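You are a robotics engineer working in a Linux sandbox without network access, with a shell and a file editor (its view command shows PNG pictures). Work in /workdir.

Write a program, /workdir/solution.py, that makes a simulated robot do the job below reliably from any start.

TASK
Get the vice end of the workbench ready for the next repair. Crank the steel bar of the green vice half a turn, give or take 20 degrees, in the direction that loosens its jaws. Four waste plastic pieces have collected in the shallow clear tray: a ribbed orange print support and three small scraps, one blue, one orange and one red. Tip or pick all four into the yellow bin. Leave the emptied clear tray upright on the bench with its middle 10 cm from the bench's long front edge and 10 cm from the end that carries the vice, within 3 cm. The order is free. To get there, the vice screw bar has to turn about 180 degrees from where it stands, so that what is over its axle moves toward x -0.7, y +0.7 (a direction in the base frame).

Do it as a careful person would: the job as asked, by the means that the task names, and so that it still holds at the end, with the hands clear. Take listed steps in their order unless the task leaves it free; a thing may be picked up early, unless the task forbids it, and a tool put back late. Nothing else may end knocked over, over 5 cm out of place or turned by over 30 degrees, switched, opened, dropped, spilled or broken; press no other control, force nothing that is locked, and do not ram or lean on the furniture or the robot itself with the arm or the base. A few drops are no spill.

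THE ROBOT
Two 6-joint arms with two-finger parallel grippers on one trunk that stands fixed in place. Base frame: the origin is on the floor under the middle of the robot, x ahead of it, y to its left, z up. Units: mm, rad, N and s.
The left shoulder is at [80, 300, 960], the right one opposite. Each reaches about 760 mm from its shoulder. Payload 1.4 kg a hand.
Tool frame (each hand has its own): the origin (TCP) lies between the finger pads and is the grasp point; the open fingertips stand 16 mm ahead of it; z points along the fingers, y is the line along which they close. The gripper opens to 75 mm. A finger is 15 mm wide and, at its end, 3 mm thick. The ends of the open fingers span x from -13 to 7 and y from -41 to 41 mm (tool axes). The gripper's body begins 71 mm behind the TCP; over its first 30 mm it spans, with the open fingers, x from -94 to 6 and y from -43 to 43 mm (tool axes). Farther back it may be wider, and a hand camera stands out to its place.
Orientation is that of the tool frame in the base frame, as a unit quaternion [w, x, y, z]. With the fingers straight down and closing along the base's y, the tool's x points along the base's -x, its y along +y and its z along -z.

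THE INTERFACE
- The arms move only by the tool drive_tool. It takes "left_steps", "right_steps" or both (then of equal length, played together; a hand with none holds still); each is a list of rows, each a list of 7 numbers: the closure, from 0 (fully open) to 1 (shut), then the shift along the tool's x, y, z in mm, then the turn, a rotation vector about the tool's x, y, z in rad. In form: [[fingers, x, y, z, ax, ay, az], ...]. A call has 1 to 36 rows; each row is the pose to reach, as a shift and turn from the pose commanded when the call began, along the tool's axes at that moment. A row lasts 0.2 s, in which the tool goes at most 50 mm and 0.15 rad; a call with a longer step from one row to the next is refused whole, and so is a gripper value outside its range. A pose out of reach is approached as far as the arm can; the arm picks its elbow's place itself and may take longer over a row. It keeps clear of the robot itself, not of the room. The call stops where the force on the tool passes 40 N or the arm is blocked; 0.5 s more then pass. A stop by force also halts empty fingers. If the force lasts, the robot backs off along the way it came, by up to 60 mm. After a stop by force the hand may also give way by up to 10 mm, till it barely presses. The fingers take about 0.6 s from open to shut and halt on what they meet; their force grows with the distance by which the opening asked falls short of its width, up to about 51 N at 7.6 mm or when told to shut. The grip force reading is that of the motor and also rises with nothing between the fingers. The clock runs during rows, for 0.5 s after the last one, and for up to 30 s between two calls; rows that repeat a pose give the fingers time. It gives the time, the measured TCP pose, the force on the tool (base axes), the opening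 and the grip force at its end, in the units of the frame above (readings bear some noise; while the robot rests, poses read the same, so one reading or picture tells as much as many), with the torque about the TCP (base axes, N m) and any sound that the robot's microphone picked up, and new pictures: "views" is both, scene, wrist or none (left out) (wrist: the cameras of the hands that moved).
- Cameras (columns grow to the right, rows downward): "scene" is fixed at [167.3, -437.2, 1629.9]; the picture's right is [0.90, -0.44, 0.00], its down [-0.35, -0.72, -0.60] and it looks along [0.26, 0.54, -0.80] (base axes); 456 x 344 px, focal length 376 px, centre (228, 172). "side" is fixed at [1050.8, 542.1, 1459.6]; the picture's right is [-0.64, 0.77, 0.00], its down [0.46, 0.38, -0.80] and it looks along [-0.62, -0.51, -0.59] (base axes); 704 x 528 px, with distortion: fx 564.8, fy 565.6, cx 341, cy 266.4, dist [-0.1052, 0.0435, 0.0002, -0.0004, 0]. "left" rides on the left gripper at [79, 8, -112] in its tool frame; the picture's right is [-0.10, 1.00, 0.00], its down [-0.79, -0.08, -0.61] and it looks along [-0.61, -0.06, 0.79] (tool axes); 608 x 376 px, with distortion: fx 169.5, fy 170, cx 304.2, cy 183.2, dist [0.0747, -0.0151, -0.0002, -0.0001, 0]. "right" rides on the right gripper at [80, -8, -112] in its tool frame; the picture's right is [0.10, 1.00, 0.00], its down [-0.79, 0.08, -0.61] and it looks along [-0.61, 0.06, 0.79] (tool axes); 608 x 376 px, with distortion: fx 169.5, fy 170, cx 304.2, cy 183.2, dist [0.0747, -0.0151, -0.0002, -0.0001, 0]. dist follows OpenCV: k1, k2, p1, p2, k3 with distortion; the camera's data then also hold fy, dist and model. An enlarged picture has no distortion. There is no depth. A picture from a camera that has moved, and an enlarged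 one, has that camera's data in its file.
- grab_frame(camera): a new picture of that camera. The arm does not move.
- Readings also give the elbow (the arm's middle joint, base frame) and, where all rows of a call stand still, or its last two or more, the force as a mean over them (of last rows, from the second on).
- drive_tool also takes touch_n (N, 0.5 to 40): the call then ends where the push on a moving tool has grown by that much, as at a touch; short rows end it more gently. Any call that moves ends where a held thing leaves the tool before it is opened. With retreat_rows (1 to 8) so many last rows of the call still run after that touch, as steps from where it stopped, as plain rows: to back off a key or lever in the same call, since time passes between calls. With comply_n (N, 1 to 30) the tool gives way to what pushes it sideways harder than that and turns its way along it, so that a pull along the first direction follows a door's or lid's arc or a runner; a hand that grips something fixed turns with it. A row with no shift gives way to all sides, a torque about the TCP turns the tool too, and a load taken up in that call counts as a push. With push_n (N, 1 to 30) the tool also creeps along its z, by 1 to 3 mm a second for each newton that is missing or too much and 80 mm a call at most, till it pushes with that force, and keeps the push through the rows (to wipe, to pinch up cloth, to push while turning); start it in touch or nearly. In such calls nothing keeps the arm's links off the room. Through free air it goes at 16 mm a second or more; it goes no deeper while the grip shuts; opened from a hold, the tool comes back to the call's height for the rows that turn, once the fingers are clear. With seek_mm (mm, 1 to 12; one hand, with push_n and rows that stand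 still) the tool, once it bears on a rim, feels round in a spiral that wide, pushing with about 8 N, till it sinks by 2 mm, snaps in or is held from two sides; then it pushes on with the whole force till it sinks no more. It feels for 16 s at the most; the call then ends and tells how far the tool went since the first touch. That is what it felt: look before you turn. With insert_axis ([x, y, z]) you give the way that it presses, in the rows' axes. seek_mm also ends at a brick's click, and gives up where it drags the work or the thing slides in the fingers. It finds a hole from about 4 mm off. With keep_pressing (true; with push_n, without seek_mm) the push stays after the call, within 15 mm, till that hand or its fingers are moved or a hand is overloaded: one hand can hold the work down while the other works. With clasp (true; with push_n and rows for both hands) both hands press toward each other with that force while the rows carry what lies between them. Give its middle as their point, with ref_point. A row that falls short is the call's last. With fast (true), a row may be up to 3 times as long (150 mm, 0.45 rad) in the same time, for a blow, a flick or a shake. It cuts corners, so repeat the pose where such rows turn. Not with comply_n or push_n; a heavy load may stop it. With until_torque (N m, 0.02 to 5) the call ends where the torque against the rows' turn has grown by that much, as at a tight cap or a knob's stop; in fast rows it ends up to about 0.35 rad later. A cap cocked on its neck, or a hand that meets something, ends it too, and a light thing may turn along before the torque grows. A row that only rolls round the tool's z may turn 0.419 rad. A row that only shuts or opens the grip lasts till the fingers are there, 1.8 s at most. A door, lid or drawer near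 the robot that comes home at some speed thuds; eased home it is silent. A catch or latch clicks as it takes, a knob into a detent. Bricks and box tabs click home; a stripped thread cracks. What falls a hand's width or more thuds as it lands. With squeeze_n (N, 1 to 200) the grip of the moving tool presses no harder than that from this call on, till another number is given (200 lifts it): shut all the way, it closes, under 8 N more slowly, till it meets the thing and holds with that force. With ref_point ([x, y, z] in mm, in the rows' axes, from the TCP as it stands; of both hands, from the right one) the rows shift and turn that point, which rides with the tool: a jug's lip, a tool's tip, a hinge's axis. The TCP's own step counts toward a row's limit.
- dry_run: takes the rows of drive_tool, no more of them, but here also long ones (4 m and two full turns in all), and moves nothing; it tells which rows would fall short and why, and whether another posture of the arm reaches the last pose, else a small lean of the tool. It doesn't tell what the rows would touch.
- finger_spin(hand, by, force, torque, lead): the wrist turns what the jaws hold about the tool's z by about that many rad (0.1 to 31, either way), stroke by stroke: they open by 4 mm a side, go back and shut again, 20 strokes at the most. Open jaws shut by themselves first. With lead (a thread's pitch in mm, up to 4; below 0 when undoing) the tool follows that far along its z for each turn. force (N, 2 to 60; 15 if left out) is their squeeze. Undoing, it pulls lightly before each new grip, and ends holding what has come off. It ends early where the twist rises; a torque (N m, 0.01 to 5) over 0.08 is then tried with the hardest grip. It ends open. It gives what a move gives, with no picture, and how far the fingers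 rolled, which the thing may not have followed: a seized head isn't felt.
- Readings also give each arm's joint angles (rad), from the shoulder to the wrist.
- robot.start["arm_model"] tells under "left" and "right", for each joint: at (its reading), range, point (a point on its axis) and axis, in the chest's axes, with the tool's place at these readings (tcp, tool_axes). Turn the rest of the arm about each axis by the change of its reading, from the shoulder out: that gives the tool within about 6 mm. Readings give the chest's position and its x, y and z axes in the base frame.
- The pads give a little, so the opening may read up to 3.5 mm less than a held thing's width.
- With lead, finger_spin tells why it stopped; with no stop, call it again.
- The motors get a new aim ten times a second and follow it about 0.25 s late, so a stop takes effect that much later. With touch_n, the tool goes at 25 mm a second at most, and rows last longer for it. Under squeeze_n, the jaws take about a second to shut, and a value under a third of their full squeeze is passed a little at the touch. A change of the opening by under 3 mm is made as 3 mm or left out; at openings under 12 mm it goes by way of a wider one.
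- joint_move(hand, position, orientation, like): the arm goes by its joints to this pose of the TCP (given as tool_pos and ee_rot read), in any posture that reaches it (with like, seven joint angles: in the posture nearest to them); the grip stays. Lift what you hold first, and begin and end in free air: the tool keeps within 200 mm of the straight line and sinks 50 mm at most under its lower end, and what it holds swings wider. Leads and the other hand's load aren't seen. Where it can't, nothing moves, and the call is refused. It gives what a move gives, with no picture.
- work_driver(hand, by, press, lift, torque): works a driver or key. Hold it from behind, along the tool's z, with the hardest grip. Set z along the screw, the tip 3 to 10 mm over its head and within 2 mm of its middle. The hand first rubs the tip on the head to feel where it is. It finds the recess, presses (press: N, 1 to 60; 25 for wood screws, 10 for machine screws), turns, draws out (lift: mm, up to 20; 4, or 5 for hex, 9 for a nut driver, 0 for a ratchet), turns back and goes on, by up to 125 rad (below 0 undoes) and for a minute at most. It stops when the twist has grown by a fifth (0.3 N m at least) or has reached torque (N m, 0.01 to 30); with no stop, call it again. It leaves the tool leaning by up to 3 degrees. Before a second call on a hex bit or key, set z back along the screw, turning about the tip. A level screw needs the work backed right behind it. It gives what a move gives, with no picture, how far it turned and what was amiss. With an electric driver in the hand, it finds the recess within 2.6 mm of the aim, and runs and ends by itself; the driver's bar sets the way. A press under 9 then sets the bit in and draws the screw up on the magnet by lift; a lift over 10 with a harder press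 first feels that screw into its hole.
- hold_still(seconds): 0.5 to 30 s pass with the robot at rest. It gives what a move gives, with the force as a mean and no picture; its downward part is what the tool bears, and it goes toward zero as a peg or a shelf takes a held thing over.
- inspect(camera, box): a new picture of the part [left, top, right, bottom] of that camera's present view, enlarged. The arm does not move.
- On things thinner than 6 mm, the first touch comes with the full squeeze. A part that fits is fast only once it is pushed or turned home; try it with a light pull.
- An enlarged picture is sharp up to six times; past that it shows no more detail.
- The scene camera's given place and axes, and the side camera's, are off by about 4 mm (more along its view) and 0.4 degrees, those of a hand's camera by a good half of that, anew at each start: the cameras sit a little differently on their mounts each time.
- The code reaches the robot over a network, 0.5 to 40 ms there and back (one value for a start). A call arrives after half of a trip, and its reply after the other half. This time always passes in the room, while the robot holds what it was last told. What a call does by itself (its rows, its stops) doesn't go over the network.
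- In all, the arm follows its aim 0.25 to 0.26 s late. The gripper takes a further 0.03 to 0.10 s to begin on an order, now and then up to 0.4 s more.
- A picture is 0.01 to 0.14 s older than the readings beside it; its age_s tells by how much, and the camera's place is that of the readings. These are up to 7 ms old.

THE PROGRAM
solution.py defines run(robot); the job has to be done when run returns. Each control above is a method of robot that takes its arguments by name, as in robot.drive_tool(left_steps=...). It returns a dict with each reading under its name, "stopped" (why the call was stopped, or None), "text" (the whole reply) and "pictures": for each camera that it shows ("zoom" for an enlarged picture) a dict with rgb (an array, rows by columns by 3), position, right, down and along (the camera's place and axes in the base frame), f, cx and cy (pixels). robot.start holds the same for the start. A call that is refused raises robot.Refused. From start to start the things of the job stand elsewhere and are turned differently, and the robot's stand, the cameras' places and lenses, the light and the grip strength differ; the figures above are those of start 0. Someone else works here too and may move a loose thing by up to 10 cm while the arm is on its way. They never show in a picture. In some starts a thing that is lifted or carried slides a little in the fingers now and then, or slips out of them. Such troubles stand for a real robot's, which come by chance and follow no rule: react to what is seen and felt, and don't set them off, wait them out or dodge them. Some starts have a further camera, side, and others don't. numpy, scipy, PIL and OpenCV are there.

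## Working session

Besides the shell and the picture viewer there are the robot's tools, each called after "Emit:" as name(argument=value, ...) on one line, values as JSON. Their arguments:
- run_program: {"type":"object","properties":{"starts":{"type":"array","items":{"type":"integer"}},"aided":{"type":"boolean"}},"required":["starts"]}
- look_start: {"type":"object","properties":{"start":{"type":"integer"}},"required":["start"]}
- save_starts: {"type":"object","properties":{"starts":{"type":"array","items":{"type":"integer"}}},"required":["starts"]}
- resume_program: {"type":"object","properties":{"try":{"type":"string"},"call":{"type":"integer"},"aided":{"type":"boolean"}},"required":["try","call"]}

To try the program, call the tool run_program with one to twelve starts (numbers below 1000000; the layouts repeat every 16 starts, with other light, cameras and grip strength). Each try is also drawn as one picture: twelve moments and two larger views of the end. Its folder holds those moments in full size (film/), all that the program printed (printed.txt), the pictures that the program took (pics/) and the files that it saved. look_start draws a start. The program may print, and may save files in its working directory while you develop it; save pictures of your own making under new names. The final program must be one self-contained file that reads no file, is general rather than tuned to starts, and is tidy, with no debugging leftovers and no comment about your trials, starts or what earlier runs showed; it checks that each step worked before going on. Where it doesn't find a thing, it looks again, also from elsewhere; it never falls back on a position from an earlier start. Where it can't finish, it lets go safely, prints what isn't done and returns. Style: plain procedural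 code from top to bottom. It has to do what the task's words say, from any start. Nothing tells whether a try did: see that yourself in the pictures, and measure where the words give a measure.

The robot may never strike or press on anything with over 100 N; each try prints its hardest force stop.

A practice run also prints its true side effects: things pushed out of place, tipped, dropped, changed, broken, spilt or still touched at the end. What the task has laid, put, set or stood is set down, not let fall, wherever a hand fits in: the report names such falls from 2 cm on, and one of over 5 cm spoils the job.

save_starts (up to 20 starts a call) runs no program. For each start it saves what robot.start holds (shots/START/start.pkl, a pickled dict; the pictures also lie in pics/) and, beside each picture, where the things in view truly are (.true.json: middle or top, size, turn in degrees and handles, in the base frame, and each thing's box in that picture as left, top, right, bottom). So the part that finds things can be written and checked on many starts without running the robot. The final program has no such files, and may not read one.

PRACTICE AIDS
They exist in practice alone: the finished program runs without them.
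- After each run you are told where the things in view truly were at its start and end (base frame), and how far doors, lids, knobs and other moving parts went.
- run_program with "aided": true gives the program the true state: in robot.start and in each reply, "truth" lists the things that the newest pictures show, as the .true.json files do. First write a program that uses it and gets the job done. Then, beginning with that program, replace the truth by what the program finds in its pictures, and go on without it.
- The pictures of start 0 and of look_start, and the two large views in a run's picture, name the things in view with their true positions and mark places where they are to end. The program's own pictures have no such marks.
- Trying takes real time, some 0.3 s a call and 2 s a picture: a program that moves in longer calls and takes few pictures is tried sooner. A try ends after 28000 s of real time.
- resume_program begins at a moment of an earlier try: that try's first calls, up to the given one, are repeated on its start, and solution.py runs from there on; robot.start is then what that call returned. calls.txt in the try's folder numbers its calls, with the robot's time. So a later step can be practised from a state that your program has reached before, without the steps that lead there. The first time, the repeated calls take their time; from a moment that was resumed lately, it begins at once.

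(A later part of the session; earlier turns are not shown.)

Emit:
run_program(starts=[80,81,82,83,84,85,86,87])

```text
start 80: the program ran to its end; ended at 173 s after 112 calls; force stops 0; side effects: none; picture: runs/017_start80/film.png
truly, at the start (base frame, mm): vice screw bar middle [527.0, -195.0, 896.0], turned to -0.0 degrees (shut 0.0, open 200.0); failed print scrap middle [521.0, 40.0, 860.0], turned 135.0 degrees; parts bin middle [640.0, 303.0, 912.0], turned -50.0 degrees; failed print scrap middle [479.0, 83.0, 860.0], turned 135.0 degrees; snapped print support middle [449.0, 53.0, 862.0], turned 135.0 degrees; failed print scrap middle [490.0, 9.0, 860.0], turned 135.0 degrees; clear parts tray middle [484.0, 46.0, 862.0], turned 135.0 degrees; bench light switch middle [388.0, 235.0, 780.0], turned to 12.0 degrees (shut -12.0, open 12.0); vice jaw middle [580.0, -142.0, 920.0], slid to -0.0 (shut 0.0, open 80.0); printed gear middle [707.0, 177.0, 854.0], turned 135.0 degrees; felt applicator middle [693.0, 85.0, 872.0], turned 145.0 degrees; small bolt middle [788.0, 263.0, 854.0], turned -25.0 degrees; scrap tray middle [806.0, -311.0, 870.0], turned 135.0 degrees; spray bottle middle [820.0, -184.0, 985.0], turned -135.0 degrees
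truly, at the end (base frame, mm): vice screw bar middle [525.0, -197.0, 896.0], turned to 181.3 degrees (shut 0.0, open 200.0); failed print scrap middle [634.0, 233.0, 860.0], turned 139.0 degrees; parts bin middle [640.0, 303.0, 912.0], turned -50.0 degrees; failed print scrap middle [500.0, 52.0, 860.0], turned 150.0 degrees; snapped print support middle [459.0, 55.0, 862.0], turned 137.0 degrees; failed print scrap middle [685.0, 369.0, 863.0], turned 108.0 degrees; clear parts tray middle [496.0, 50.0, 862.0], turned 137.0 degrees; bench light switch middle [388.0, 235.0, 780.0], turned to 12.0 degrees (shut -12.0, open 12.0); vice jaw middle [577.0, -144.0, 920.0], slid to 3.0 (shut 0.0, open 80.0)
truly, parts that move: vice screw bar turns from 0 (shut) to 200 (open) degrees: -0 at the start, -0 to 181.3 on the way, 181.3 at the end; bench light switch turns from -12 (shut) to 12 (open) degrees: 12 at the start, 12 to 12 on the way, 12 at the end; vice jaw slides from 0 (shut) to 80 (open) mm: -0 at the start, -0 to 3 on the way, 3 at the end; spray bottle trigger turns from 0 (shut) to 20 (open) degrees: -0 at the start, -0 to -0 on the way, -0 at the end; bath dial turns from 0 (shut) to 120 (open) degrees: 0 at the start, 0 to 0 on the way, 0 at the end
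Not done (clear_waste): the inside of the bin is out of reach
Not done (park_tray): the tray is not empty, so it stays where it is

start 81: the program ran to its end; ended at 229 s after 157 calls; force stops 0; side effects: none; picture: runs/017_start81/film.png
truly, at the start (base frame, mm): vice screw bar middle [491.0, -159.0, 896.0], turned to -0.0 degrees (shut 0.0, open 200.0); failed print scrap middle [486.0, 76.0, 860.0], turned 135.0 degrees; parts bin middle [561.0, 343.0, 912.0], turned -75.0 degrees; failed print scrap middle [443.0, 118.0, 860.0], turned 135.0 degrees; snapped print support middle [414.0, 88.0, 862.0], turned 135.0 degrees; failed print scrap middle [455.0, 45.0, 860.0], turned 135.0 degrees; clear parts tray middle [449.0, 81.0, 862.0], turned 135.0 degrees; workbench top [948.0, 481.0, 850.0], turned 135.0 degrees; bench light switch middle [352.0, 270.0, 780.0], turned to 12.0 degrees (shut -12.0, open 12.0); vice jaw middle [544.0, -106.0, 920.0], slid to -0.0 (shut 0.0, open 80.0); failed print scrap middle [747.0, -276.0, 860.0], turned -150.0 degrees; scrap tray middle [771.0, -276.0, 870.0], turned 135.0 degrees; printed gear middle [672.0, 212.0, 854.0], turned 135.0 degrees; felt applicator middle [658.0, 120.0, 872.0], turned 145.0 degrees; spray bottle middle [785.0, -148.0, 985.0], turned -135.0 degrees; small bolt middle [752.0, 299.0, 854.0], turned -25.0 degrees
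truly, at the end (base frame, mm): vice screw bar middle [489.0, -161.0, 896.0], turned to 180.9 degrees (shut 0.0, open 200.0); failed print scrap middle [561.0, 333.0, 864.0], turned -134.0 degrees; parts bin middle [561.0, 343.0, 912.0], turned -75.0 degrees; failed print scrap middle [541.0, 325.0, 860.0], turned -171.0 degrees; snapped print support middle [603.0, 393.0, 863.0], turned -8.0 degrees; failed print scrap middle [569.0, 347.0, 864.0], turned -134.0 degrees; clear parts tray middle [388.0, 187.0, 862.0], turned 136.0 degrees; workbench top [948.0, 481.0, 850.0], turned 135.0 degrees; bench light switch middle [352.0, 270.0, 780.0], turned to 12.0 degrees (shut -12.0, open 12.0); vice jaw middle [542.0, -109.0, 920.0], slid to 3.0 (shut 0.0, open 80.0)
truly, parts that move: vice screw bar turns from 0 (shut) to 200 (open) degrees: -0 at the start, -0 to 180.9 on the way, 180.9 at the end; bench light switch turns from -12 (shut) to 12 (open) degrees: 12 at the start, 12 to 12 on the way, 12 at the end; vice jaw slides from 0 (shut) to 80 (open) mm: -0 at the start, -0 to 3 on the way, 3 at the end; bath dial turns from 0 (shut) to 120 (open) degrees: 0 at the start, 0 to 0 on the way, 0 at the end; spray bottle trigger turns from 0 (shut) to 20 (open) degrees: -0 at the start, -0 to -0 on the way, -0 at the end

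start 82: the program ran to its end; ended at 235 s after 156 calls; force stops 0; side effects: none; picture: runs/017_start82/film.png
truly, at the start (base frame, mm): vice screw bar middle [527.0, -265.0, 896.0], turned to -0.0 degrees (shut 0.0, open 200.0); failed print scrap middle [521.0, -30.0, 860.0], turned 135.0 degrees; parts bin middle [629.0, 272.0, 912.0], turned 34.0 degrees; failed print scrap middle [479.0, 12.0, 860.0], turned 135.0 degrees; snapped print support middle [449.0, -18.0, 862.0], turned 135.0 degrees; failed print scrap middle [490.0, -62.0, 860.0], turned 135.0 degrees; clear parts tray middle [484.0, -25.0, 862.0], turned 135.0 degrees; bench light switch middle [388.0, 164.0, 780.0], turned to 12.0 degrees (shut -12.0, open 12.0); vice jaw middle [580.0, -212.0, 920.0], slid to -0.0 (shut 0.0, open 80.0); printed gear middle [707.0, 106.0, 854.0], turned 135.0 degrees; small bolt middle [788.0, 193.0, 854.0], turned -25.0 degrees; felt applicator middle [693.0, 14.0, 872.0], turned 145.0 degrees; scrap tray middle [806.0, -382.0, 870.0], turned 135.0 degrees; spray bottle middle [820.0, -255.0, 985.0], turned -135.0 degrees
truly, at the end (base frame, mm): vice screw bar middle [525.0, -267.0, 896.0], turned to 181.5 degrees (shut 0.0, open 200.0); failed print scrap middle [635.0, 308.0, 860.0], turned 93.0 degrees; parts bin middle [629.0, 272.0, 912.0], turned 34.0 degrees; failed print scrap middle [692.0, 271.0, 862.0], turned -101.0 degrees; snapped print support middle [697.0, 242.0, 863.0], turned -92.0 degrees; failed print scrap middle [665.0, 230.0, 860.0], turned -166.0 degrees; clear parts tray middle [419.0, 74.0, 862.0], turned 133.0 degrees; bench light switch middle [388.0, 164.0, 780.0], turned to 12.0 degrees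 (shut -12.0, open 12.0); vice jaw middle [577.0, -215.0, 920.0], slid to 3.0 (shut 0.0, open 80.0)
truly, parts that move: vice screw bar turns from 0 (shut) to 200 (open) degrees: -0 at the start, -0 to 181.5 on the way, 181.5 at the end; bench light switch turns from -12 (shut) to 12 (open) degrees: 12 at the start, 12 to 12 on the way, 12 at the end; vice jaw slides from 0 (shut) to 80 (open) mm: -0 at the start, -0 to 3 on the way, 3 at the end; spray bottle trigger turns from 0 (shut) to 20 (open) degrees: -0 at the start, -0 to -0 on the way, -0 at the end; bath dial turns from 0 (shut) to 120 (open) degrees: 0 at the start, 0 to 0 on the way, 0 at the end

start 83: the program ran to its end; ended at 230 s after 153 calls; force stops 0; side effects: none; picture: runs/017_start83/film.png
truly, at the start (base frame, mm): vice screw bar middle [527.0, -195.0, 896.0], turned to -0.0 degrees (shut 0.0, open 200.0); failed print scrap middle [521.0, 40.0, 860.0], turned 135.0 degrees; parts bin middle [588.0, 327.0, 912.0], turned 147.0 degrees; failed print scrap middle [479.0, 83.0, 860.0], turned 135.0 degrees; snapped print support middle [449.0, 53.0, 862.0], turned 135.0 degrees; failed print scrap middle [490.0, 9.0, 860.0], turned 135.0 degrees; clear parts tray middle [484.0, 46.0, 862.0], turned 135.0 degrees; bench light switch middle [388.0, 235.0, 780.0], turned to 12.0 degrees (shut -12.0, open 12.0); vice jaw middle [580.0, -142.0, 920.0], slid to -0.0 (shut 0.0, open 80.0); failed print scrap middle [782.0, -311.0, 860.0], turned -150.0 degrees; scrap tray middle [806.0, -311.0, 870.0], turned 135.0 degrees; printed gear middle [707.0, 177.0, 854.0], turned 135.0 degrees; spray bottle middle [820.0, -184.0, 985.0], turned -135.0 degrees; felt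 applicator middle [693.0, 85.0, 872.0], turned 145.0 degrees
truly, at the end (base frame, mm): vice screw bar middle [525.0, -197.0, 896.0], turned to 181.7 degrees (shut 0.0, open 200.0); failed print scrap middle [648.0, 355.0, 860.0], turned 118.0 degrees; parts bin middle [588.0, 327.0, 912.0], turned 146.0 degrees; failed print scrap middle [610.0, 322.0, 864.0], turned -112.0 degrees; snapped print support middle [588.0, 318.0, 863.0], turned 122.0 degrees; failed print scrap middle [624.0, 375.0, 864.0], turned 68.0 degrees; clear parts tray middle [417.0, 146.0, 862.0], turned 134.0 degrees; bench light switch middle [388.0, 235.0, 780.0], turned to 12.0 degrees (shut -12.0, open 12.0); vice jaw middle [577.0, -144.0, 920.0], slid to 3.0 (shut 0.0, open 80.0)
truly, parts that move: vice screw bar turns from 0 (shut) to 200 (open) degrees: -0 at the start, -0 to 181.7 on the way, 181.7 at the end; bench light switch turns from -12 (shut) to 12 (open) degrees: 12 at the start, 12 to 12 on the way, 12 at the end; vice jaw slides from 0 (shut) to 80 (open) mm: -0 at the start, -0 to 3 on the way, 3 at the end; spray bottle trigger turns from 0 (shut) to 20 (open) degrees: -0 at the start, -0 to -0 on the way, -0 at the end; bath dial turns from 0 (shut) to 120 (open) degrees: 0 at the start, 0 to 0 on the way, 0 at the end

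start 84: the program ran to its end; ended at 226 s after 149 calls; force stops 0; side effects: none; picture: runs/017_start84/film.png
truly, at the start (base frame, mm): vice screw bar middle [491.0, -159.0, 896.0], turned to -0.0 degrees (shut 0.0, open 200.0); failed print scrap middle [486.0, 76.0, 860.0], turned 135.0 degrees; parts bin middle [556.0, 362.0, 912.0], turned 141.0 degrees; failed print scrap middle [443.0, 118.0, 860.0], turned 135.0 degrees; snapped print support middle [414.0, 88.0, 862.0], turned 135.0 degrees; failed print scrap middle [455.0, 45.0, 860.0], turned 135.0 degrees; clear parts tray middle [449.0, 81.0, 862.0], turned 135.0 degrees; workbench top [948.0, 481.0, 850.0], turned 135.0 degrees; bench light switch middle [352.0, 270.0, 780.0], turned to 12.0 degrees (shut -12.0, open 12.0); vice jaw middle [544.0, -106.0, 920.0], slid to -0.0 (shut 0.0, open 80.0); failed print scrap middle [747.0, -276.0, 860.0], turned -150.0 degrees; scrap tray middle [771.0, -276.0, 870.0], turned 135.0 degrees; printed gear middle [672.0, 212.0, 854.0], turned 135.0 degrees; felt applicator middle [658.0, 120.0, 872.0], turned 145.0 degrees; spray bottle middle [785.0, -148.0, 985.0], turned -135.0 degrees; small bolt middle [752.0, 299.0, 854.0], turned -25.0 degrees
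truly, at the end (base frame, mm): vice screw bar middle [489.0, -161.0, 896.0], turned to 181.4 degrees (shut 0.0, open 200.0); failed print scrap middle [630.0, 430.0, 861.0], turned -21.0 degrees; parts bin middle [556.0, 362.0, 912.0], turned 141.0 degrees; failed print scrap middle [567.0, 405.0, 860.0], turned -70.0 degrees; snapped print support middle [549.0, 372.0, 862.0], turned -142.0 degrees; failed print scrap middle [639.0, 384.0, 863.0], turned 62.0 degrees; clear parts tray middle [385.0, 182.0, 862.0], turned 134.0 degrees; workbench top [948.0, 481.0, 850.0], turned 135.0 degrees; bench light switch middle [352.0, 270.0, 780.0], turned to 12.0 degrees (shut -12.0, open 12.0); vice jaw middle [542.0, -109.0, 920.0], slid to 3.0 (shut 0.0, open 80.0)
truly, parts that move: vice screw bar turns from 0 (shut) to 200 (open) degrees: -0 at the start, -0 to 181.4 on the way, 181.4 at the end; bench light switch turns from -12 (shut) to 12 (open) degrees: 12 at the start, 12 to 12 on the way, 12 at the end; vice jaw slides from 0 (shut) to 80 (open) mm: -0 at the start, -0 to 3 on the way, 3 at the end; spray bottle trigger turns from 0 (shut) to 20 (open) degrees: -0 at the start, -0 to -0 on the way, -0 at the end

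start 85: the program ran to its end; ended at 253 s after 175 calls; force stops 0; side effects: none; picture: runs/017_start85/film.png
truly, at the start (base frame, mm): vice screw bar middle [562.0, -159.0, 896.0], turned to -0.0 degrees (shut 0.0, open 200.0); failed print scrap middle [556.0, 76.0, 860.0], turned 135.0 degrees; parts bin middle [617.0, 333.0, 912.0], turned -7.0 degrees; failed print scrap middle [514.0, 118.0, 860.0], turned 135.0 degrees; snapped print support middle [484.0, 88.0, 862.0], turned 135.0 degrees; failed print scrap middle [525.0, 45.0, 860.0], turned 135.0 degrees; clear parts tray middle [520.0, 81.0, 862.0], turned 135.0 degrees; workbench top [1018.0, 481.0, 850.0], turned 135.0 degrees; bench light switch middle [423.0, 270.0, 780.0], turned to 12.0 degrees (shut -12.0, open 12.0); vice jaw middle [615.0, -106.0, 920.0], slid to -0.0 (shut 0.0, open 80.0); printed gear middle [742.0, 212.0, 854.0], turned 135.0 degrees; felt applicator middle [728.0, 120.0, 872.0], turned 145.0 degrees; small bolt middle [823.0, 299.0, 854.0], turned -25.0 degrees; failed print scrap middle [817.0, -276.0, 860.0], turned -150.0 degrees; scrap tray middle [841.0, -276.0, 870.0], turned 135.0 degrees
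truly, at the end (base frame, mm): vice screw bar middle [560.0, -161.0, 896.0], turned to 146.0 degrees (shut 0.0, open 200.0); failed print scrap middle [659.0, 374.0, 860.0], turned -168.0 degrees; parts bin middle [617.0, 333.0, 912.0], turned -7.0 degrees; failed print scrap middle [664.0, 325.0, 864.0], turned -106.0 degrees; snapped print support middle [638.0, 318.0, 862.0], turned -79.0 degrees; failed print scrap middle [681.0, 380.0, 864.0], turned -106.0 degrees; clear parts tray middle [456.0, 181.0, 862.0], turned 135.0 degrees; workbench top [1018.0, 481.0, 850.0], turned 135.0 degrees; bench light switch middle [423.0, 270.0, 780.0], turned to 12.0 degrees (shut -12.0, open 12.0); vice jaw middle [613.0, -108.0, 920.0], slid to 2.4 (shut 0.0, open 80.0)
truly, parts that move: vice screw bar turns from 0 (shut) to 200 (open) degrees: -0 at the start, -0 to 146 on the way, 146 at the end; bench light switch turns from -12 (shut) to 12 (open) degrees: 12 at the start, 12 to 12 on the way, 12 at the end; vice jaw slides from 0 (shut) to 80 (open) mm: -0 at the start, -0 to 2.4 on the way, 2.4 at the end; spray bottle trigger turns from 0 (shut) to 20 (open) degrees: -0 at the start, -0 to -0 on the way, -0 at the end; bath dial turns from 0 (shut) to 120 (open) degrees: 0 at the start, 0 to 0 on the way, 0 at the end

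start 86: the program ran to its end; ended at 256 s after 170 calls; force stops 0; side effects: none; picture: runs/017_start86/film.png
truly, at the start (base frame, mm): vice screw bar middle [527.0, -265.0, 896.0], turned to -0.0 degrees (shut 0.0, open 200.0); failed print scrap middle [521.0, -30.0, 860.0], turned 135.0 degrees; parts bin middle [571.0, 234.0, 912.0], turned -2.0 degrees; failed print scrap middle [479.0, 12.0, 860.0], turned 135.0 degrees; snapped print support middle [449.0, -18.0, 862.0], turned 135.0 degrees; failed print scrap middle [490.0, -62.0, 860.0], turned 135.0 degrees; clear parts tray middle [484.0, -25.0, 862.0], turned 135.0 degrees; workbench top [983.0, 375.0, 850.0], turned 135.0 degrees; bench light switch middle [388.0, 164.0, 780.0], turned to 12.0 degrees (shut -12.0, open 12.0); vice jaw middle [580.0, -212.0, 920.0], slid to -0.0 (shut 0.0, open 80.0); printed gear middle [707.0, 106.0, 854.0], turned 135.0 degrees; failed print scrap middle [782.0, -382.0, 860.0], turned -150.0 degrees; small bolt middle [788.0, 193.0, 854.0], turned -25.0 degrees; felt applicator middle [693.0, 14.0, 872.0], turned 145.0 degrees; scrap tray middle [806.0, -382.0, 870.0], turned 135.0 degrees; spray bottle middle [820.0, -255.0, 985.0], turned -135.0 degrees
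truly, at the end (base frame, mm): vice screw bar middle [525.0, -267.0, 896.0], turned to 180.6 degrees (shut 0.0, open 200.0); failed print scrap middle [546.0, 213.0, 864.0], turned -85.0 degrees; parts bin middle [571.0, 234.0, 912.0], turned -2.0 degrees; failed print scrap middle [590.0, 253.0, 860.0], turned 173.0 degrees; snapped print support middle [603.0, 311.0, 862.0], turned 39.0 degrees; failed print scrap middle [576.0, 214.0, 860.0], turned 170.0 degrees; clear parts tray middle [420.0, 70.0, 862.0], turned 134.0 degrees; workbench top [983.0, 375.0, 850.0], turned 135.0 degrees; vice jaw middle [577.0, -215.0, 920.0], slid to 3.0 (shut 0.0, open 80.0); bench light switch middle [388.0, 164.0, 780.0], turned to 12.0 degrees (shut -12.0, open 12.0)
truly, parts that move: vice screw bar turns from 0 (shut) to 200 (open) degrees: -0 at the start, -0 to 180.6 on the way, 180.6 at the end; bench light switch turns from -12 (shut) to 12 (open) degrees: 12 at the start, 12 to 12 on the way, 12 at the end; vice jaw slides from 0 (shut) to 80 (open) mm: -0 at the start, -0 to 3 on the way, 3 at the end; bath dial turns from 0 (shut) to 120 (open) degrees: 0 at the start, 0 to 0 on the way, 0 at the end; spray bottle trigger turns from 0 (shut) to 20 (open) degrees: -0 at the start, -0 to -0 on the way, -0 at the end

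start 87: the program ran to its end; ended at 238 s after 155 calls; force stops 0; side effects: none; picture: runs/017_start87/film.png
truly, at the start (base frame, mm): vice screw bar middle [527.0, -265.0, 896.0], turned to -0.0 degrees (shut 0.0, open 200.0); failed print scrap middle [521.0, -30.0, 860.0], turned 135.0 degrees; parts bin middle [549.0, 196.0, 912.0], turned -95.0 degrees; failed print scrap middle [479.0, 12.0, 860.0], turned 135.0 degrees; snapped print support middle [449.0, -18.0, 862.0], turned 135.0 degrees; failed print scrap middle [490.0, -62.0, 860.0], turned 135.0 degrees; clear parts tray middle [484.0, -25.0, 862.0], turned 135.0 degrees; workbench top [983.0, 375.0, 850.0], turned 135.0 degrees; bench light switch middle [388.0, 164.0, 780.0], turned to 12.0 degrees (shut -12.0, open 12.0); vice jaw middle [580.0, -212.0, 920.0], slid to -0.0 (shut 0.0, open 80.0); failed print scrap middle [782.0, -382.0, 860.0], turned -150.0 degrees; scrap tray middle [806.0, -382.0, 870.0], turned 135.0 degrees; spray bottle middle [820.0, -255.0, 985.0], turned -135.0 degrees; felt applicator middle [693.0, 14.0, 872.0], turned 145.0 degrees; printed gear middle [707.0, 106.0, 854.0], turned 135.0 degrees
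truly, at the end (base frame, mm): vice screw bar middle [525.0, -267.0, 896.0], turned to 175.7 degrees (shut 0.0, open 200.0); failed print scrap middle [498.0, 194.0, 860.0], turned -28.0 degrees; parts bin middle [549.0, 196.0, 912.0], turned -95.0 degrees; failed print scrap middle [598.0, 168.0, 862.0], turned 59.0 degrees; snapped print support middle [533.0, 197.0, 862.0], turned 165.0 degrees; failed print scrap middle [477.0, 208.0, 864.0], turned 36.0 degrees; clear parts tray middle [420.0, 66.0, 862.0], turned 165.0 degrees; workbench top [983.0, 375.0, 850.0], turned 135.0 degrees; vice jaw middle [577.0, -215.0, 920.0], slid to 2.9 (shut 0.0, open 80.0); bench light switch middle [388.0, 164.0, 780.0], turned to 12.0 degrees (shut -12.0, open 12.0)
truly, parts that move: vice screw bar turns from 0 (shut) to 200 (open) degrees: -0 at the start, -0 to 175.7 on the way, 175.7 at the end; bench light switch turns from -12 (shut) to 12 (open) degrees: 12 at the start, 12 to 12 on the way, 12 at the end; vice jaw slides from 0 (shut) to 80 (open) mm: -0 at the start, -0 to 2.9 on the way, 2.9 at the end; bath dial turns from 0 (shut) to 120 (open) degrees: 0 at the start, 0 to 0 on the way, 0 at the end; spray bottle trigger turns from 0 (shut) to 20 (open) degrees: -0 at the start, -0 to -0 on the way, -0 at the end
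```

```bash
cd /workdir && python dev/sm.py 017
```

```text
017_start80 T3(484,40,135) B3(643,299,310) 2 pT y2 y0 bT T8(490,43,136) T9(496,36,136) 3 pT y2 y0 bT T13(491,44,136) 3 pT y2 2 bar0 bar1
017_start81 T3(450,86,135) B3(562,350,285) -2 pT y0 y0 bT -2 pT y0 y0 bT T13(457,91,136) pF -2 pT B17(557,345,285) y0 y0 bT -2 pT y0 y0 bT T25(462,95,136) 1 T29(390,194,136) bar0 bar1
017_start82 T3(482,-30,135) B3(630,270,33) 1 pT y3 y3 bT -2 pT y3 y3 bT 4 pT y2 y2 bT -2 pT y3 y3 bT T23(490,-25,134) -2 T27(419,69,133) bar0 bar1
017_start83 T3(493,40,136) B3(596,325,147) -3 pT y0 y0 bT -1 pT y0 y0 bT -1 pT y0 y0 bT T18(503,44,136) -1 pT y0 y0 bT T23(509,48,135) -2 T27(426,142,134) bar0 bar1
017_start84 T3(445,79,135) B3(552,362,141) -2 pT y1 y1 bT T8(451,83,136) -2 pT B10(546,356,141) y0 y0 bT T13(457,87,136) -4 pT y0 y0 bT T18(463,92,135) -0 pT y1 y0 bT -2 T27(382,181,134) bar0 bar1
017_start85 T3(519,80,135) B3(617,333,353) -1 pT y1 y1 bT 0 pT y1 y1 bT T13(529,85,137) T14(522,87,137) -1 pT y1 y1 bT T18(533,87,137) -2 pT y1 y1 bT T23(539,92,135) 1 T27(457,180,134) bar146 bar30 bar146
017_start86 T3(484,-27,135) B3(572,235,-2) 2 pT y0 y0 bT T8(494,-24,136) 2 pT y0 y0 bT T13(505,-24,137) 2 pT y0 y0 bT 1 pT y0 y0 bT T26(512,-21,134) 1 T27(421,68,134) bar0 bar172 bar0
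017_start87 T3(483,-26,135) B3(550,196,265) -2 pT y0 y0 bT -4 pT y0 y0 bT T13(497,-18,134) T14(503,-23,135) 5 pT y0 y0 bT T18(497,-19,135) -2 pT y0 y0 bT -3 T27(421,68,164) bar0 bar176
```

```bash
cd /workdir && wc -l dev/main.py && sed -n 1,420p dev/main.py
```

```text
1033 dev/main.py
"""Empty the clear tray into the yellow bin, park the tray and crank the vice open by half a turn.

Every position comes from the cameras: outlines of simple solid models are fitted to the pictures. The same fit
tells how far each hand truly lies from its reading, and all moves are corrected by that.
A pose of a thing is [x, y, z, yaw] in the base frame; lengths are in mm.
"""
import cv2
import numpy as np
from scipy.ndimage import map_coordinates
from scipy.spatial import ConvexHull
from scipy.spatial.transform import Rotation

UP = np.array([0.0, 0.0, 1.0])
WASTE = ('warm', 'warm', 'warm', 'blue')        # warm stands for orange and red
TRAY_GOAL = np.array([100.0, -100.0, 0.0])      # bench frame: x along the front edge, -y along the vice end
FLOOR_THICKNESS = 4.0                           # of the tray and of the bin
BENCH_HEIGHT = 850.0
HOVER = 45.0
HUB = np.array([-65.0, 0.0, 46.0])              # vice frame: the screw points along x, into the bench
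CRANK_RADIUS = 60.0
CARRY_HEIGHT = 178.0                            # over the bench, clear of bin and vice
FULL_OPENING = 75.0
ELBOW_BEND = 0.45                               # at the least, in rad: a straight arm does not come to rest
PINCH = np.array([-3.0, 0.0, 10.0])             # tool frame: where the fingertips hold a low thing
WRIST_BOX = [114, 0, 494, 235]                  # the part of a wrist picture that the hand leaves free
REST = {'left': np.array([270.0, 300.0, 1040.0]), 'right': np.array([300.0, -340.0, 1000.0])}
SEARCH = ((0.45, 0), (0, 40), (0.45, 50), (0.45, -45), (0, -40), (-0.3, 0))   # share of the way to the bin, turn
LANDMARKS = {'bench': (0, 0), 'vice': (0, 0), 'bin': (3, 0.02)}     # how far each may have moved and turned
LOOKOUTS = (([260, 190, 1110], 0, 28), ([320, 80, 1110], -15, 34), ([300, 320, 1110], 5, 32), ([230, 200, 1170], -10, 40))


class Trouble(Exception):
    """A step could not be carried out."""


# ---------------------------------------------------------------- geometry

def unit(vector):
    return vector / np.linalg.norm(vector, axis=-1, keepdims=True)


def spin(rotvec):
    return cv2.Rodrigues(np.asarray(rotvec, float))[0]


def turn_between(first, second):
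    return Rotation.from_matrix(second @ first.T).as_rotvec()


def aim(yaw, pitch, roll=0.0):
    """Tool axes for fingers that lean from straight down toward the heading yaw by pitch (all in degrees)."""
    yaw, pitch, roll = np.radians([yaw, pitch, roll])
    return spin(UP * yaw) @ spin([0, np.pi - pitch, 0]) @ spin(UP * roll)


def to_base(pose, points):
    return np.asarray(points, float) @ spin(UP * pose[3]).T + pose[:3]


def to_local(pose, points):
    return (np.asarray(points, float) - pose[:3]) @ spin(UP * pose[3])


def grid(span, pitch):
    steps = pitch * np.arange(-(span // pitch), span // pitch + 1)
    return np.array([(x, y, 0) for x in steps for y in steps], float)


# ---------------------------------------------------------------- solid models

def block(x0, x1, y0, y1, z0, z1, cut=0.0):
    ring = [(x0 + cut, y0), (x1 - cut, y0), (x1, y0 + cut), (x1, y1 - cut),
            (x1 - cut, y1), (x0 + cut, y1), (x0, y1 - cut), (x0, y0 + cut)]
    return np.array([(x, y, z) for x, y in ring for z in (z0, z1)], float)


def slab(profile, half_width):
    return np.array([(x, y, z) for x, z in profile for y in (-half_width, half_width)], float)


def solid(parts, spacing=5.0):
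    """A union of convex parts: the planes of each, and points along all edges with the two faces that meet there."""
    planes, points, along, faces = [], [], [], []
    for corners in parts:
        hull = ConvexHull(corners)
        planes.append(np.unique(hull.equations.round(5), axis=0))
        for i, neighbours in enumerate(hull.neighbors):
            for k, j in enumerate(neighbours):
                if i < j and hull.equations[i, :3] @ hull.equations[j, :3] < 0.999:
                    a, b = corners[np.delete(hull.simplices[i], k)]
                    count = max(1, round(np.linalg.norm(b - a) / spacing))
                    points += [a + (b - a) * (n + 0.5) / count for n in range(count)]
                    along += [b - a] * count
                    faces += [hull.equations[[i, j]]] * count
    return {'planes': planes, 'points': np.array(points), 'along': np.array(along), 'faces': np.array(faces)}


def hand_parts(opening):
    parts = [block(-96, 8, -45, 45, -104, -68), block(-78, -10, -34, 34, -200, -100, 18)]
    sections = ((17, -11, 5, 3), (-25, -24, 8, 14), (-68, -70, 8, 36))
    for side in (-1, 1):
        for pair in (sections[:2], sections[1:]):
            parts.append(np.array([(x, side * (opening / 2 + y), z) for z, x0, x1, thick in pair
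                                   for x in (x0, x1) for y in (0, thick)], float))
    return parts


def hand_solid(opening):
    camera_parts = [block(64, 98, -24, 24, -134, -98), block(-12, 66, -14, 14, -126, -106)]
    return solid(hand_parts(opening) + camera_parts, 9.0)


SOLIDS = {
    'bench': solid([block(0, 1400, -580, 0, -0.2, 0)]),
    'vice': solid([block(1, 129, -84.5, 84.5, 0, 13, 13), block(20, 122, -39, 39, 5, 68.5), block(-17.5, 34, -71, 71, 97, 124),
                   slab([(20, 50), (65.5, 68.5), (44, 124), (20, 124)], 39),
                   slab([(-48.5, 30), (-1.5, 30), (-1.5, 125.5), (-24.5, 125.5), (-48.5, 64)], 35.7)]),
    'bin': solid([block(-71, 71, -114, 114, 0, 4), block(-71, 71, -114, -110, 0, 70), block(-72, 72, 110, 114, 0, 125),
                  block(-72, -68, -115, 114, 0, 125), block(68, 72, -115, 114, 0, 125)]),
    'tray': solid([block(-75, 75, -55, 55, 0, 24)]),
}
BIN_WALLS = solid([block(-75, 75, -117, -104, 0, 127), block(-75, 75, 104, 117, 0, 127),
                   block(-75, -67, -117, 117, 0, 127), block(67, 75, -117, 117, 0, 127)])
AROUND_TRAY = solid([block(-120, 120, -100, -52, -40, 24), block(-120, 120, 52, 100, -40, 24),
                     block(-120, -72, -100, 100, -40, 24), block(72, 120, -100, 100, -40, 24)])


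def distance_to(form, points):
    return np.min([(points @ planes[:, :3].T + planes[:, 3]).max(-1) for planes in form['planes']], axis=0)


def first_hit(form, eye, rays):
    nearest = np.full(len(rays), np.inf)
    for planes in form['planes']:
        rate = rays @ planes[:, :3].T + 1e-12
        when = -(planes[:, :3] @ eye + planes[:, 3]) / rate
        enter = np.where(rate < 0, when, 0.0).max(1)
        leave = np.where(rate > 0, when, np.inf).min(1)
        nearest = np.where(enter < leave, np.minimum(nearest, enter), nearest)
    return nearest


def tray_outline(eye):
    """The clear tray shows as the part of its floor seen through its opening: near sides at the rim, far ones low."""
    points, outward = [], []
    for normal in np.array([[1, 0, 0], [-1, 0, 0], [0, 1, 0], [0, -1, 0]], float):
        half, length = (75, 55) if normal[0] else (55, 75)
        middle = normal * (half + 2) + UP * 24 if eye @ normal > half else normal * half + UP * 2
        for offset in np.arange(-0.65 * length, 0.65 * length, 4.0):
            points.append(middle + offset * np.cross(UP, normal))
            outward.append(normal)
    return np.array(points), np.array(outward)


def outline(name, eye):
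    """Points of a thing's outline as seen from eye, and the outward direction at each (in the thing's frame)."""
    if name == 'tray':
        return tray_outline(eye)
    form = SOLIDS[name]
    facing = form['faces'] @ np.append(eye, 1.0) > 0
    rim = facing[:, 0] != facing[:, 1]
    points = form['points'][rim]
    outward = unit(np.cross(form['along'][rim], points - eye))
    outward *= np.sign((outward * form['faces'][rim, :, :3].sum(1)).sum(1))[:, None]
    keep = np.isinf(first_hit(form, eye, points + outward - eye))
    if name == 'bench':
        keep &= (points[:, 0] < 650) & (points[:, 1] > -560)
    return points[keep], outward[keep]


# ---------------------------------------------------------------- pictures

def ramp(value, low, high):
    return np.clip((value - low) / (high - low), 0.0, 1.0)


def colour_maps(rgb, valid):
    """How much each pixel looks like each thing, judged against the colour of the bench top."""
    red, green, blue = rgb.transpose(2, 0, 1)
    grey = (red + green + blue) / 3 + 12
    warm, sunny = (red - green) / grey, (green - blue) / grey
    wood = valid & (grey > 70) & (warm > 0.03) & (warm < 0.3) & (sunny > 0.08) & (sunny < np.minimum(0.42, 0.17 + 1.6 * warm))
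    wood_grey, wood_warm, wood_sunny = 150.0, 0.14, 0.23
    if wood.sum() > 1000:
        wood &= grey >= np.median(grey[wood])
        wood_grey, wood_warm, wood_sunny = (np.median(image[wood]) for image in (grey, warm, sunny))
    warm, sunny = warm - wood_warm, sunny - wood_sunny
    glossy = ramp((red - green) / wood_grey - wood_warm, 0.06, 0.18)
    maps = {'bench': (2 * grey + 4 * (green - blue)) / wood_grey * (1 - 0.5 * ramp(warm + sunny, 0.14, 0.3)),
            'bin': np.minimum(ramp(sunny - 0.7 * warm, 0.07, 0.2), ramp(warm, -0.24, -0.16)),
            'vice': np.minimum(ramp(-warm, 0.2, 0.34), ramp(sunny, -0.26, -0.16)),
            'tray': np.where((abs(sunny + warm) < 0.35) & (grey > 47), -7 * (sunny + warm), np.nan),
            'warm': np.maximum(ramp(warm, 0.22, 0.42), glossy) * ramp(warm - 0.5 * sunny, 0.05, 0.2),
            'blue': np.maximum(ramp(-sunny - warm, 0.6, 1.0), ramp((blue - red) / wood_grey, 0.15, 0.35)),
            'vivid': np.hypot(warm, sunny)}
    return {name: np.where(valid, image, np.nan).astype(np.float32) for name, image in maps.items()}


def make_view(picture, hand=None):
    """A picture with its camera. hand is (position, axes, opening) as read, for a camera that rides on a hand."""
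    rgb = np.ascontiguousarray(picture['rgb'], np.uint8)
    lens = np.array([[picture['f'], 0, picture['cx'] - 0.5], [0, picture.get('fy', picture['f']), picture['cy'] - 0.5], [0, 0, 1]])
    hidden = np.zeros(rgb.shape[:2], np.uint8)
    if picture.get('dist') is not None:
        hidden = 1 - cv2.undistort(1 - hidden, lens, np.array(picture['dist'], float))
        rgb = cv2.undistort(rgb, lens, np.array(picture['dist'], float))
    eye = np.array(picture['position'], float)
    view = {'rgb': cv2.GaussianBlur(rgb.astype(np.float32), (0, 0), 0.7), 'lens': lens, 'eye': eye, 'pivot': eye,
            'axes': np.array([picture['right'], picture['down'], picture['along']], float),
            'error': np.zeros(6), 'spread': np.repeat([3.0, 0.005], 3)}
    if hand is not None:
        position, axes, opening = hand
        for corners in hand_parts(opening):
            pixels = np.clip(project(view, position + corners @ axes.T), -9000, 9000).astype(np.int32)
            cv2.fillConvexPoly(hidden, cv2.convexHull(pixels), 1)
        hidden = cv2.dilate(hidden, np.ones((7, 7), np.uint8))
        view.update(pivot=position, spread=np.repeat([6.0, 0.05], 3))
    view.update(colour_maps(view['rgb'], hidden == 0))
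    return view


def camera(view, error=None):
    """The camera's true place and axes, given its error: a shift and a turn about the pivot."""
    error = view['error'] if error is None else error
    turn = spin(error[3:])
    return view['pivot'] + error[:3] + turn @ (view['eye'] - view['pivot']), view['axes'] @ turn.T


def project(view, points, error=None):
    eye, axes = camera(view, error)
    seen = (points - eye) @ axes.T @ view['lens'].T
    return seen[..., :2] / np.maximum(seen[..., 2:], 1e-3)


def on_level(view, pixels, height):
    eye, axes = camera(view)
    rays = np.insert(np.asarray(pixels, float), 2, 1.0, axis=-1) @ np.linalg.inv(view['lens']).T @ axes
    return eye + rays * (height - eye[2]) / np.minimum(rays[..., 2:], -1e-3)


def sample(image, pixels):
    return map_coordinates(image, [pixels[..., 1], pixels[..., 0]], order=1, cval=np.nan)


def blobs(view, name, least):
    """The outlines of the patches of one colour, largest first."""
    mask = cv2.morphologyEx((view[name] > 0.5).astype(np.uint8), cv2.MORPH_OPEN, np.ones((3, 3), np.uint8))
    mask = cv2.morphologyEx(mask, cv2.MORPH_CLOSE, np.ones((5, 5), np.uint8))
    contours = cv2.findContours(mask, cv2.RETR_EXTERNAL, cv2.CHAIN_APPROX_NONE)[0]
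    return [c[:, 0] for c in sorted(contours, key=cv2.contourArea, reverse=True) if cv2.contourArea(c) > least]


# ---------------------------------------------------------------- fitting the models to pictures

def seen_outline(view, name, poses):
    """The part of a thing's outline that lies before the camera and is not mixed up with the bin or the vice."""
    eye, axes = camera(view)
    points, outward = outline(name, to_local(poses[name], eye))
    keep = (to_base(poses[name], points) - eye) @ axes[2] > 30
    for other in {'bin', 'vice'} & set(poses) - {name}:
        start = to_local(poses[other], eye)
        for shift in (-4, 4):
            rays = to_local(poses[other], to_base(poses[name], points + shift * outward)) - start
            keep &= first_hit(SOLIDS[other], start, rays) > (9.0 if name == 'bench' else 1.0)
    return points[keep], outward[keep]


def edge_steps(view, name, inner, outer, error=None):
    step = sample(view[name], project(view, inner, error)) - sample(view[name], project(view, outer, error))
    return np.clip(step / 0.6, -0.5, 1.0)


def search(view, name, centre, shifts, yaws, gap):
    """The best score (1 for a full outline) and pose of a thing among the given shifts from centre and yaws."""
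    best = (-1.0, None)
    for yaw in yaws:
        pose = np.append(centre, yaw)
        points, outward = (a[::2] for a in outline(name, to_local(pose, camera(view)[0])))
        steps = edge_steps(view, name, *(to_base(pose, points + side * gap * outward) + shifts[:, None] for side in (-1, 1)))
        scores = np.nansum(steps, 1) / np.maximum(np.isfinite(steps).sum(1), 0.7 * len(points))
        if scores.max() > best[0]:
            best = (scores.max(), np.append(centre + shifts[scores.argmax()], yaw))
    return best


def align_view(view, poses, span):
    """Turn the camera in coarse steps till the outlines of the known things lie on the picture."""
    eye, axes = camera(view)
    bands = []
    for name in {'bench', 'bin', 'vice'} & set(poses):
        points, outward = (a[::3] for a in seen_outline(view, name, poses))
        gap = 0.02 * np.linalg.norm(to_base(poses[name], points) - eye, axis=1)[:, None] * outward
        bands.append((name, to_base(poses[name], points - gap), to_base(poses[name], points + gap)))
    steps = np.arange(-span, span + 0.01, 0.025)
    errors = [view['error'] + np.append(np.zeros(3), axes.T @ (a, b, c)) for a in steps for b in steps for c in steps[::2]]
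    view['error'] = max(errors, key=lambda error: sum(np.nansum(edge_steps(view, *band, error)) for band in bands)
                        - 60 * np.linalg.norm(error - view['error']))


def match_outline(view, name, poses, reach):
    """For points of a thing's outline, the nearest edge in the picture within reach, and how many were in sight."""
    points, outward = seen_outline(view, name, poses)
    pixels = project(view, to_base(poses[name], points))
    normals = project(view, to_base(poses[name], points + outward)) - pixels
    scale = np.linalg.norm(normals, axis=1, keepdims=True)
    normals /= scale
    offsets = np.arange(-18, 19) * np.maximum(reach * scale, 2.5) / 12
    profiles = sample(view[name], pixels[:, None] + offsets[..., None] * normals[:, None])
    kernel = np.array([0.5, 0.7, 0.9, 1, 1, 1, 0, -1, -1, -1, -0.9, -0.7, -0.5]) / 5.1
    steps = np.nan_to_num(np.lib.stride_tricks.sliding_window_view(profiles, 13, axis=1) @ kernel, nan=-1.0)
    best = (steps * (1 - 0.3 * np.linspace(-1, 1, 25) ** 2)).argmax(1)
    rows = np.arange(len(best))
    in_sight = np.isfinite(profiles[:, 9:-9]).all(1)
    good = in_sight & (steps[rows, best] > 0.25) & (best > 0) & (best < 24)
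    found = pixels + offsets[rows, best + 6, None] * normals
    if name != 'tray':
        fine = np.arange(-2.5, 2.6, 0.25)
        line = found[:, None] + fine[:, None] * normals[:, None]
        colours = np.stack([sample(channel, line) for channel in view['rgb'].transpose(2, 0, 1)], -1)
        change = np.nan_to_num(np.linalg.norm(colours[:, 4:] - colours[:, :-4], axis=2))
        found += fine[2:-2][change.argmax(1), None] * normals
    return points[good], found[good], (normals / np.maximum(scale, 1.0))[good], in_sight.sum()


def fit(views, poses, spreads, reaches, level_spread=0.0):
    """Refine the cameras' errors and the poses of the things in spreads (how far each may move and turn) together.

    Returns the poses and, for each thing, the share of its outline in the first view that lies on an edge.
    """
    names = list(spreads)
    start = np.concatenate([poses[n] for n in names] + [view['error'] for view in views])
    scales = np.concatenate([[s, s, 0, t] for s, t in spreads.values()] + [view['spread'] for view in views])
    level = np.zeros(len(start))
    level[2:4 * len(names):4] = level_spread
    basis = np.vstack([np.diag(scales), level])
    basis = basis[basis.any(1)]

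    def unpack(x):
        values = start + x @ basis
        return dict(zip(names, values[:4 * len(names)].reshape(-1, 4))), values[4 * len(names):].reshape(-1, 6)

    def misfits(x):
        placed, errors = unpack(x)
        return [((project(views[i], to_base(placed[name], points), errors[i]) - found) * normals).sum(1)
                for i, name, (points, found, normals, _) in matches]

    x = np.zeros(len(basis))
    for reach in reaches:
        matches = [(i, name, match_outline(view, name, poses, reach)) for i, view in enumerate(views) for name in names]
        for _ in range(4):
            misfit = np.concatenate(misfits(x))
            slopes = np.array([100 * (np.concatenate(misfits(x + 0.01 * e)) - misfit) for e in np.eye(len(x))])
            weighted = slopes * 0.1 / (1 + (misfit / max(1.0, reach / 4)) ** 2)
            x -= np.linalg.solve(weighted @ slopes.T + np.eye(len(x)), weighted @ misfit + x)
        placed, errors = unpack(x)
        poses = {**poses, **placed}
        for view, error in zip(views, errors):
            view['error'] = error
    return poses, {name: (abs(misfit) < 2.0).sum() / max(match[3], 40)
                   for (i, name, match), misfit in zip(matches, misfits(x)) if i == 0}


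def find_anew(view, name, level):
    """The score and pose of the bin or the vice, wherever it is in the picture."""
    yaws = np.radians(range(0, 360, 10))
    found = [search(view, name, on_level(view, blob.mean(0), level + 60) - 60 * UP, grid(80, 8), yaws, 7)
             for blob in blobs(view, name, 300)[:2]]
    return max(found, key=lambda result: result[0], default=(-1.0, None))


def right_way_round(views, pose):
    """The bin's pose, turned by half a turn if the pictures show its low wall at the other end."""
    return max((pose, pose + [0, 0, 0, np.pi]),
               key=lambda turned: sum(search(view, 'bin', turned[:3], grid(3, 3), turned[3:], 3)[0] for view in views))


def find_bench(view, vice):
    """The vice stands on the bench's end: slide a corner along that end till the front edge fits too."""
    along = np.array([[x, y, 0] for x in range(-24, 25, 8) for y in range(150, 700, 8)]) @ spin(UP * vice[3]).T
    return search(view, 'bench', vice[:3], along, vice[3] + np.radians([-6, -3, 0, 3, 6]), 7)[1]


def find_tray(view, poses, centre, span):
    shifts = grid(span, 6)
    spots = to_local(poses['bench'], centre + shifts)
    shifts = shifts[(spots[:, 0] > 20) & (spots[:, 1] < -20)]
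    return search(view, 'tray', centre, shifts, np.radians(range(0, 180, 6)), 6)


def place_of(poses, point):
    """'tray' or 'bench' for a point that lies in the tray or on the working end of the bench outside the bin, else None."""
    for place, name, half_size in (('tray', 'tray', (75, 55)), (None, 'bin', (70, 112))):
        if (abs(to_local(poses[name], point)[:2]) < half_size).all():
            return place
    along, across, _ = to_local(poses['bench'], point)
    return 'bench' if -5 < along < 560 and -480 < across < 5 else None


def find_pieces(view, poses):
    """The small, vividly orange, red or blue things in the tray or on the bench, with their footprints."""
    pieces = []
    bright = view['rgb'].max(2)
    for colour in ('warm', 'blue'):
        for blob in blobs(view, colour, 25):
            hull = cv2.convexHull(blob)[:, 0]
            place = place_of(poses, on_level(view, hull.mean(0), poses['bench'][2] + 10))
            floor = poses['bench'][2] + FLOOR_THICKNESS * (place == 'tray')
            shadows = [cv2.convexHull(on_level(view, hull, floor + height)[:, :2].astype(np.float32)) for height in (0, 12)]
            area, footprint = cv2.intersectConvexConvex(*shadows)
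            whole = np.isfinite(sample(view[colour], hull + 3 * unit(hull - hull.mean(0)))).all()
            if place is None or area < 70 or not whole:
                continue
            centre, size, angle = cv2.minAreaRect(footprint)
            inside = (cv2.fillConvexPoly(np.zeros(bright.shape, np.uint8), hull, 1) > 0) & (view[colour] > 0.5)
            around = np.median(np.nan_to_num(sample(bright, hull + 0.8 * (hull - hull.mean(0))), nan=255))
            like_scrap = max(size) < 24 and np.percentile(bright[inside], 80) > 1.1 * around
            like_plastic = max(size) < 52 and min(size) < 27 and np.median(view['vivid'][inside]) > 0.52
            if min(size) > 6 and (like_scrap or like_plastic if place == 'bench' else max(size) < 70):
                pose = np.array([*centre, floor, np.radians(angle)])
                pieces.append({'colour': colour, 'pose': pose, 'size': np.array(size), 'place': place})
```

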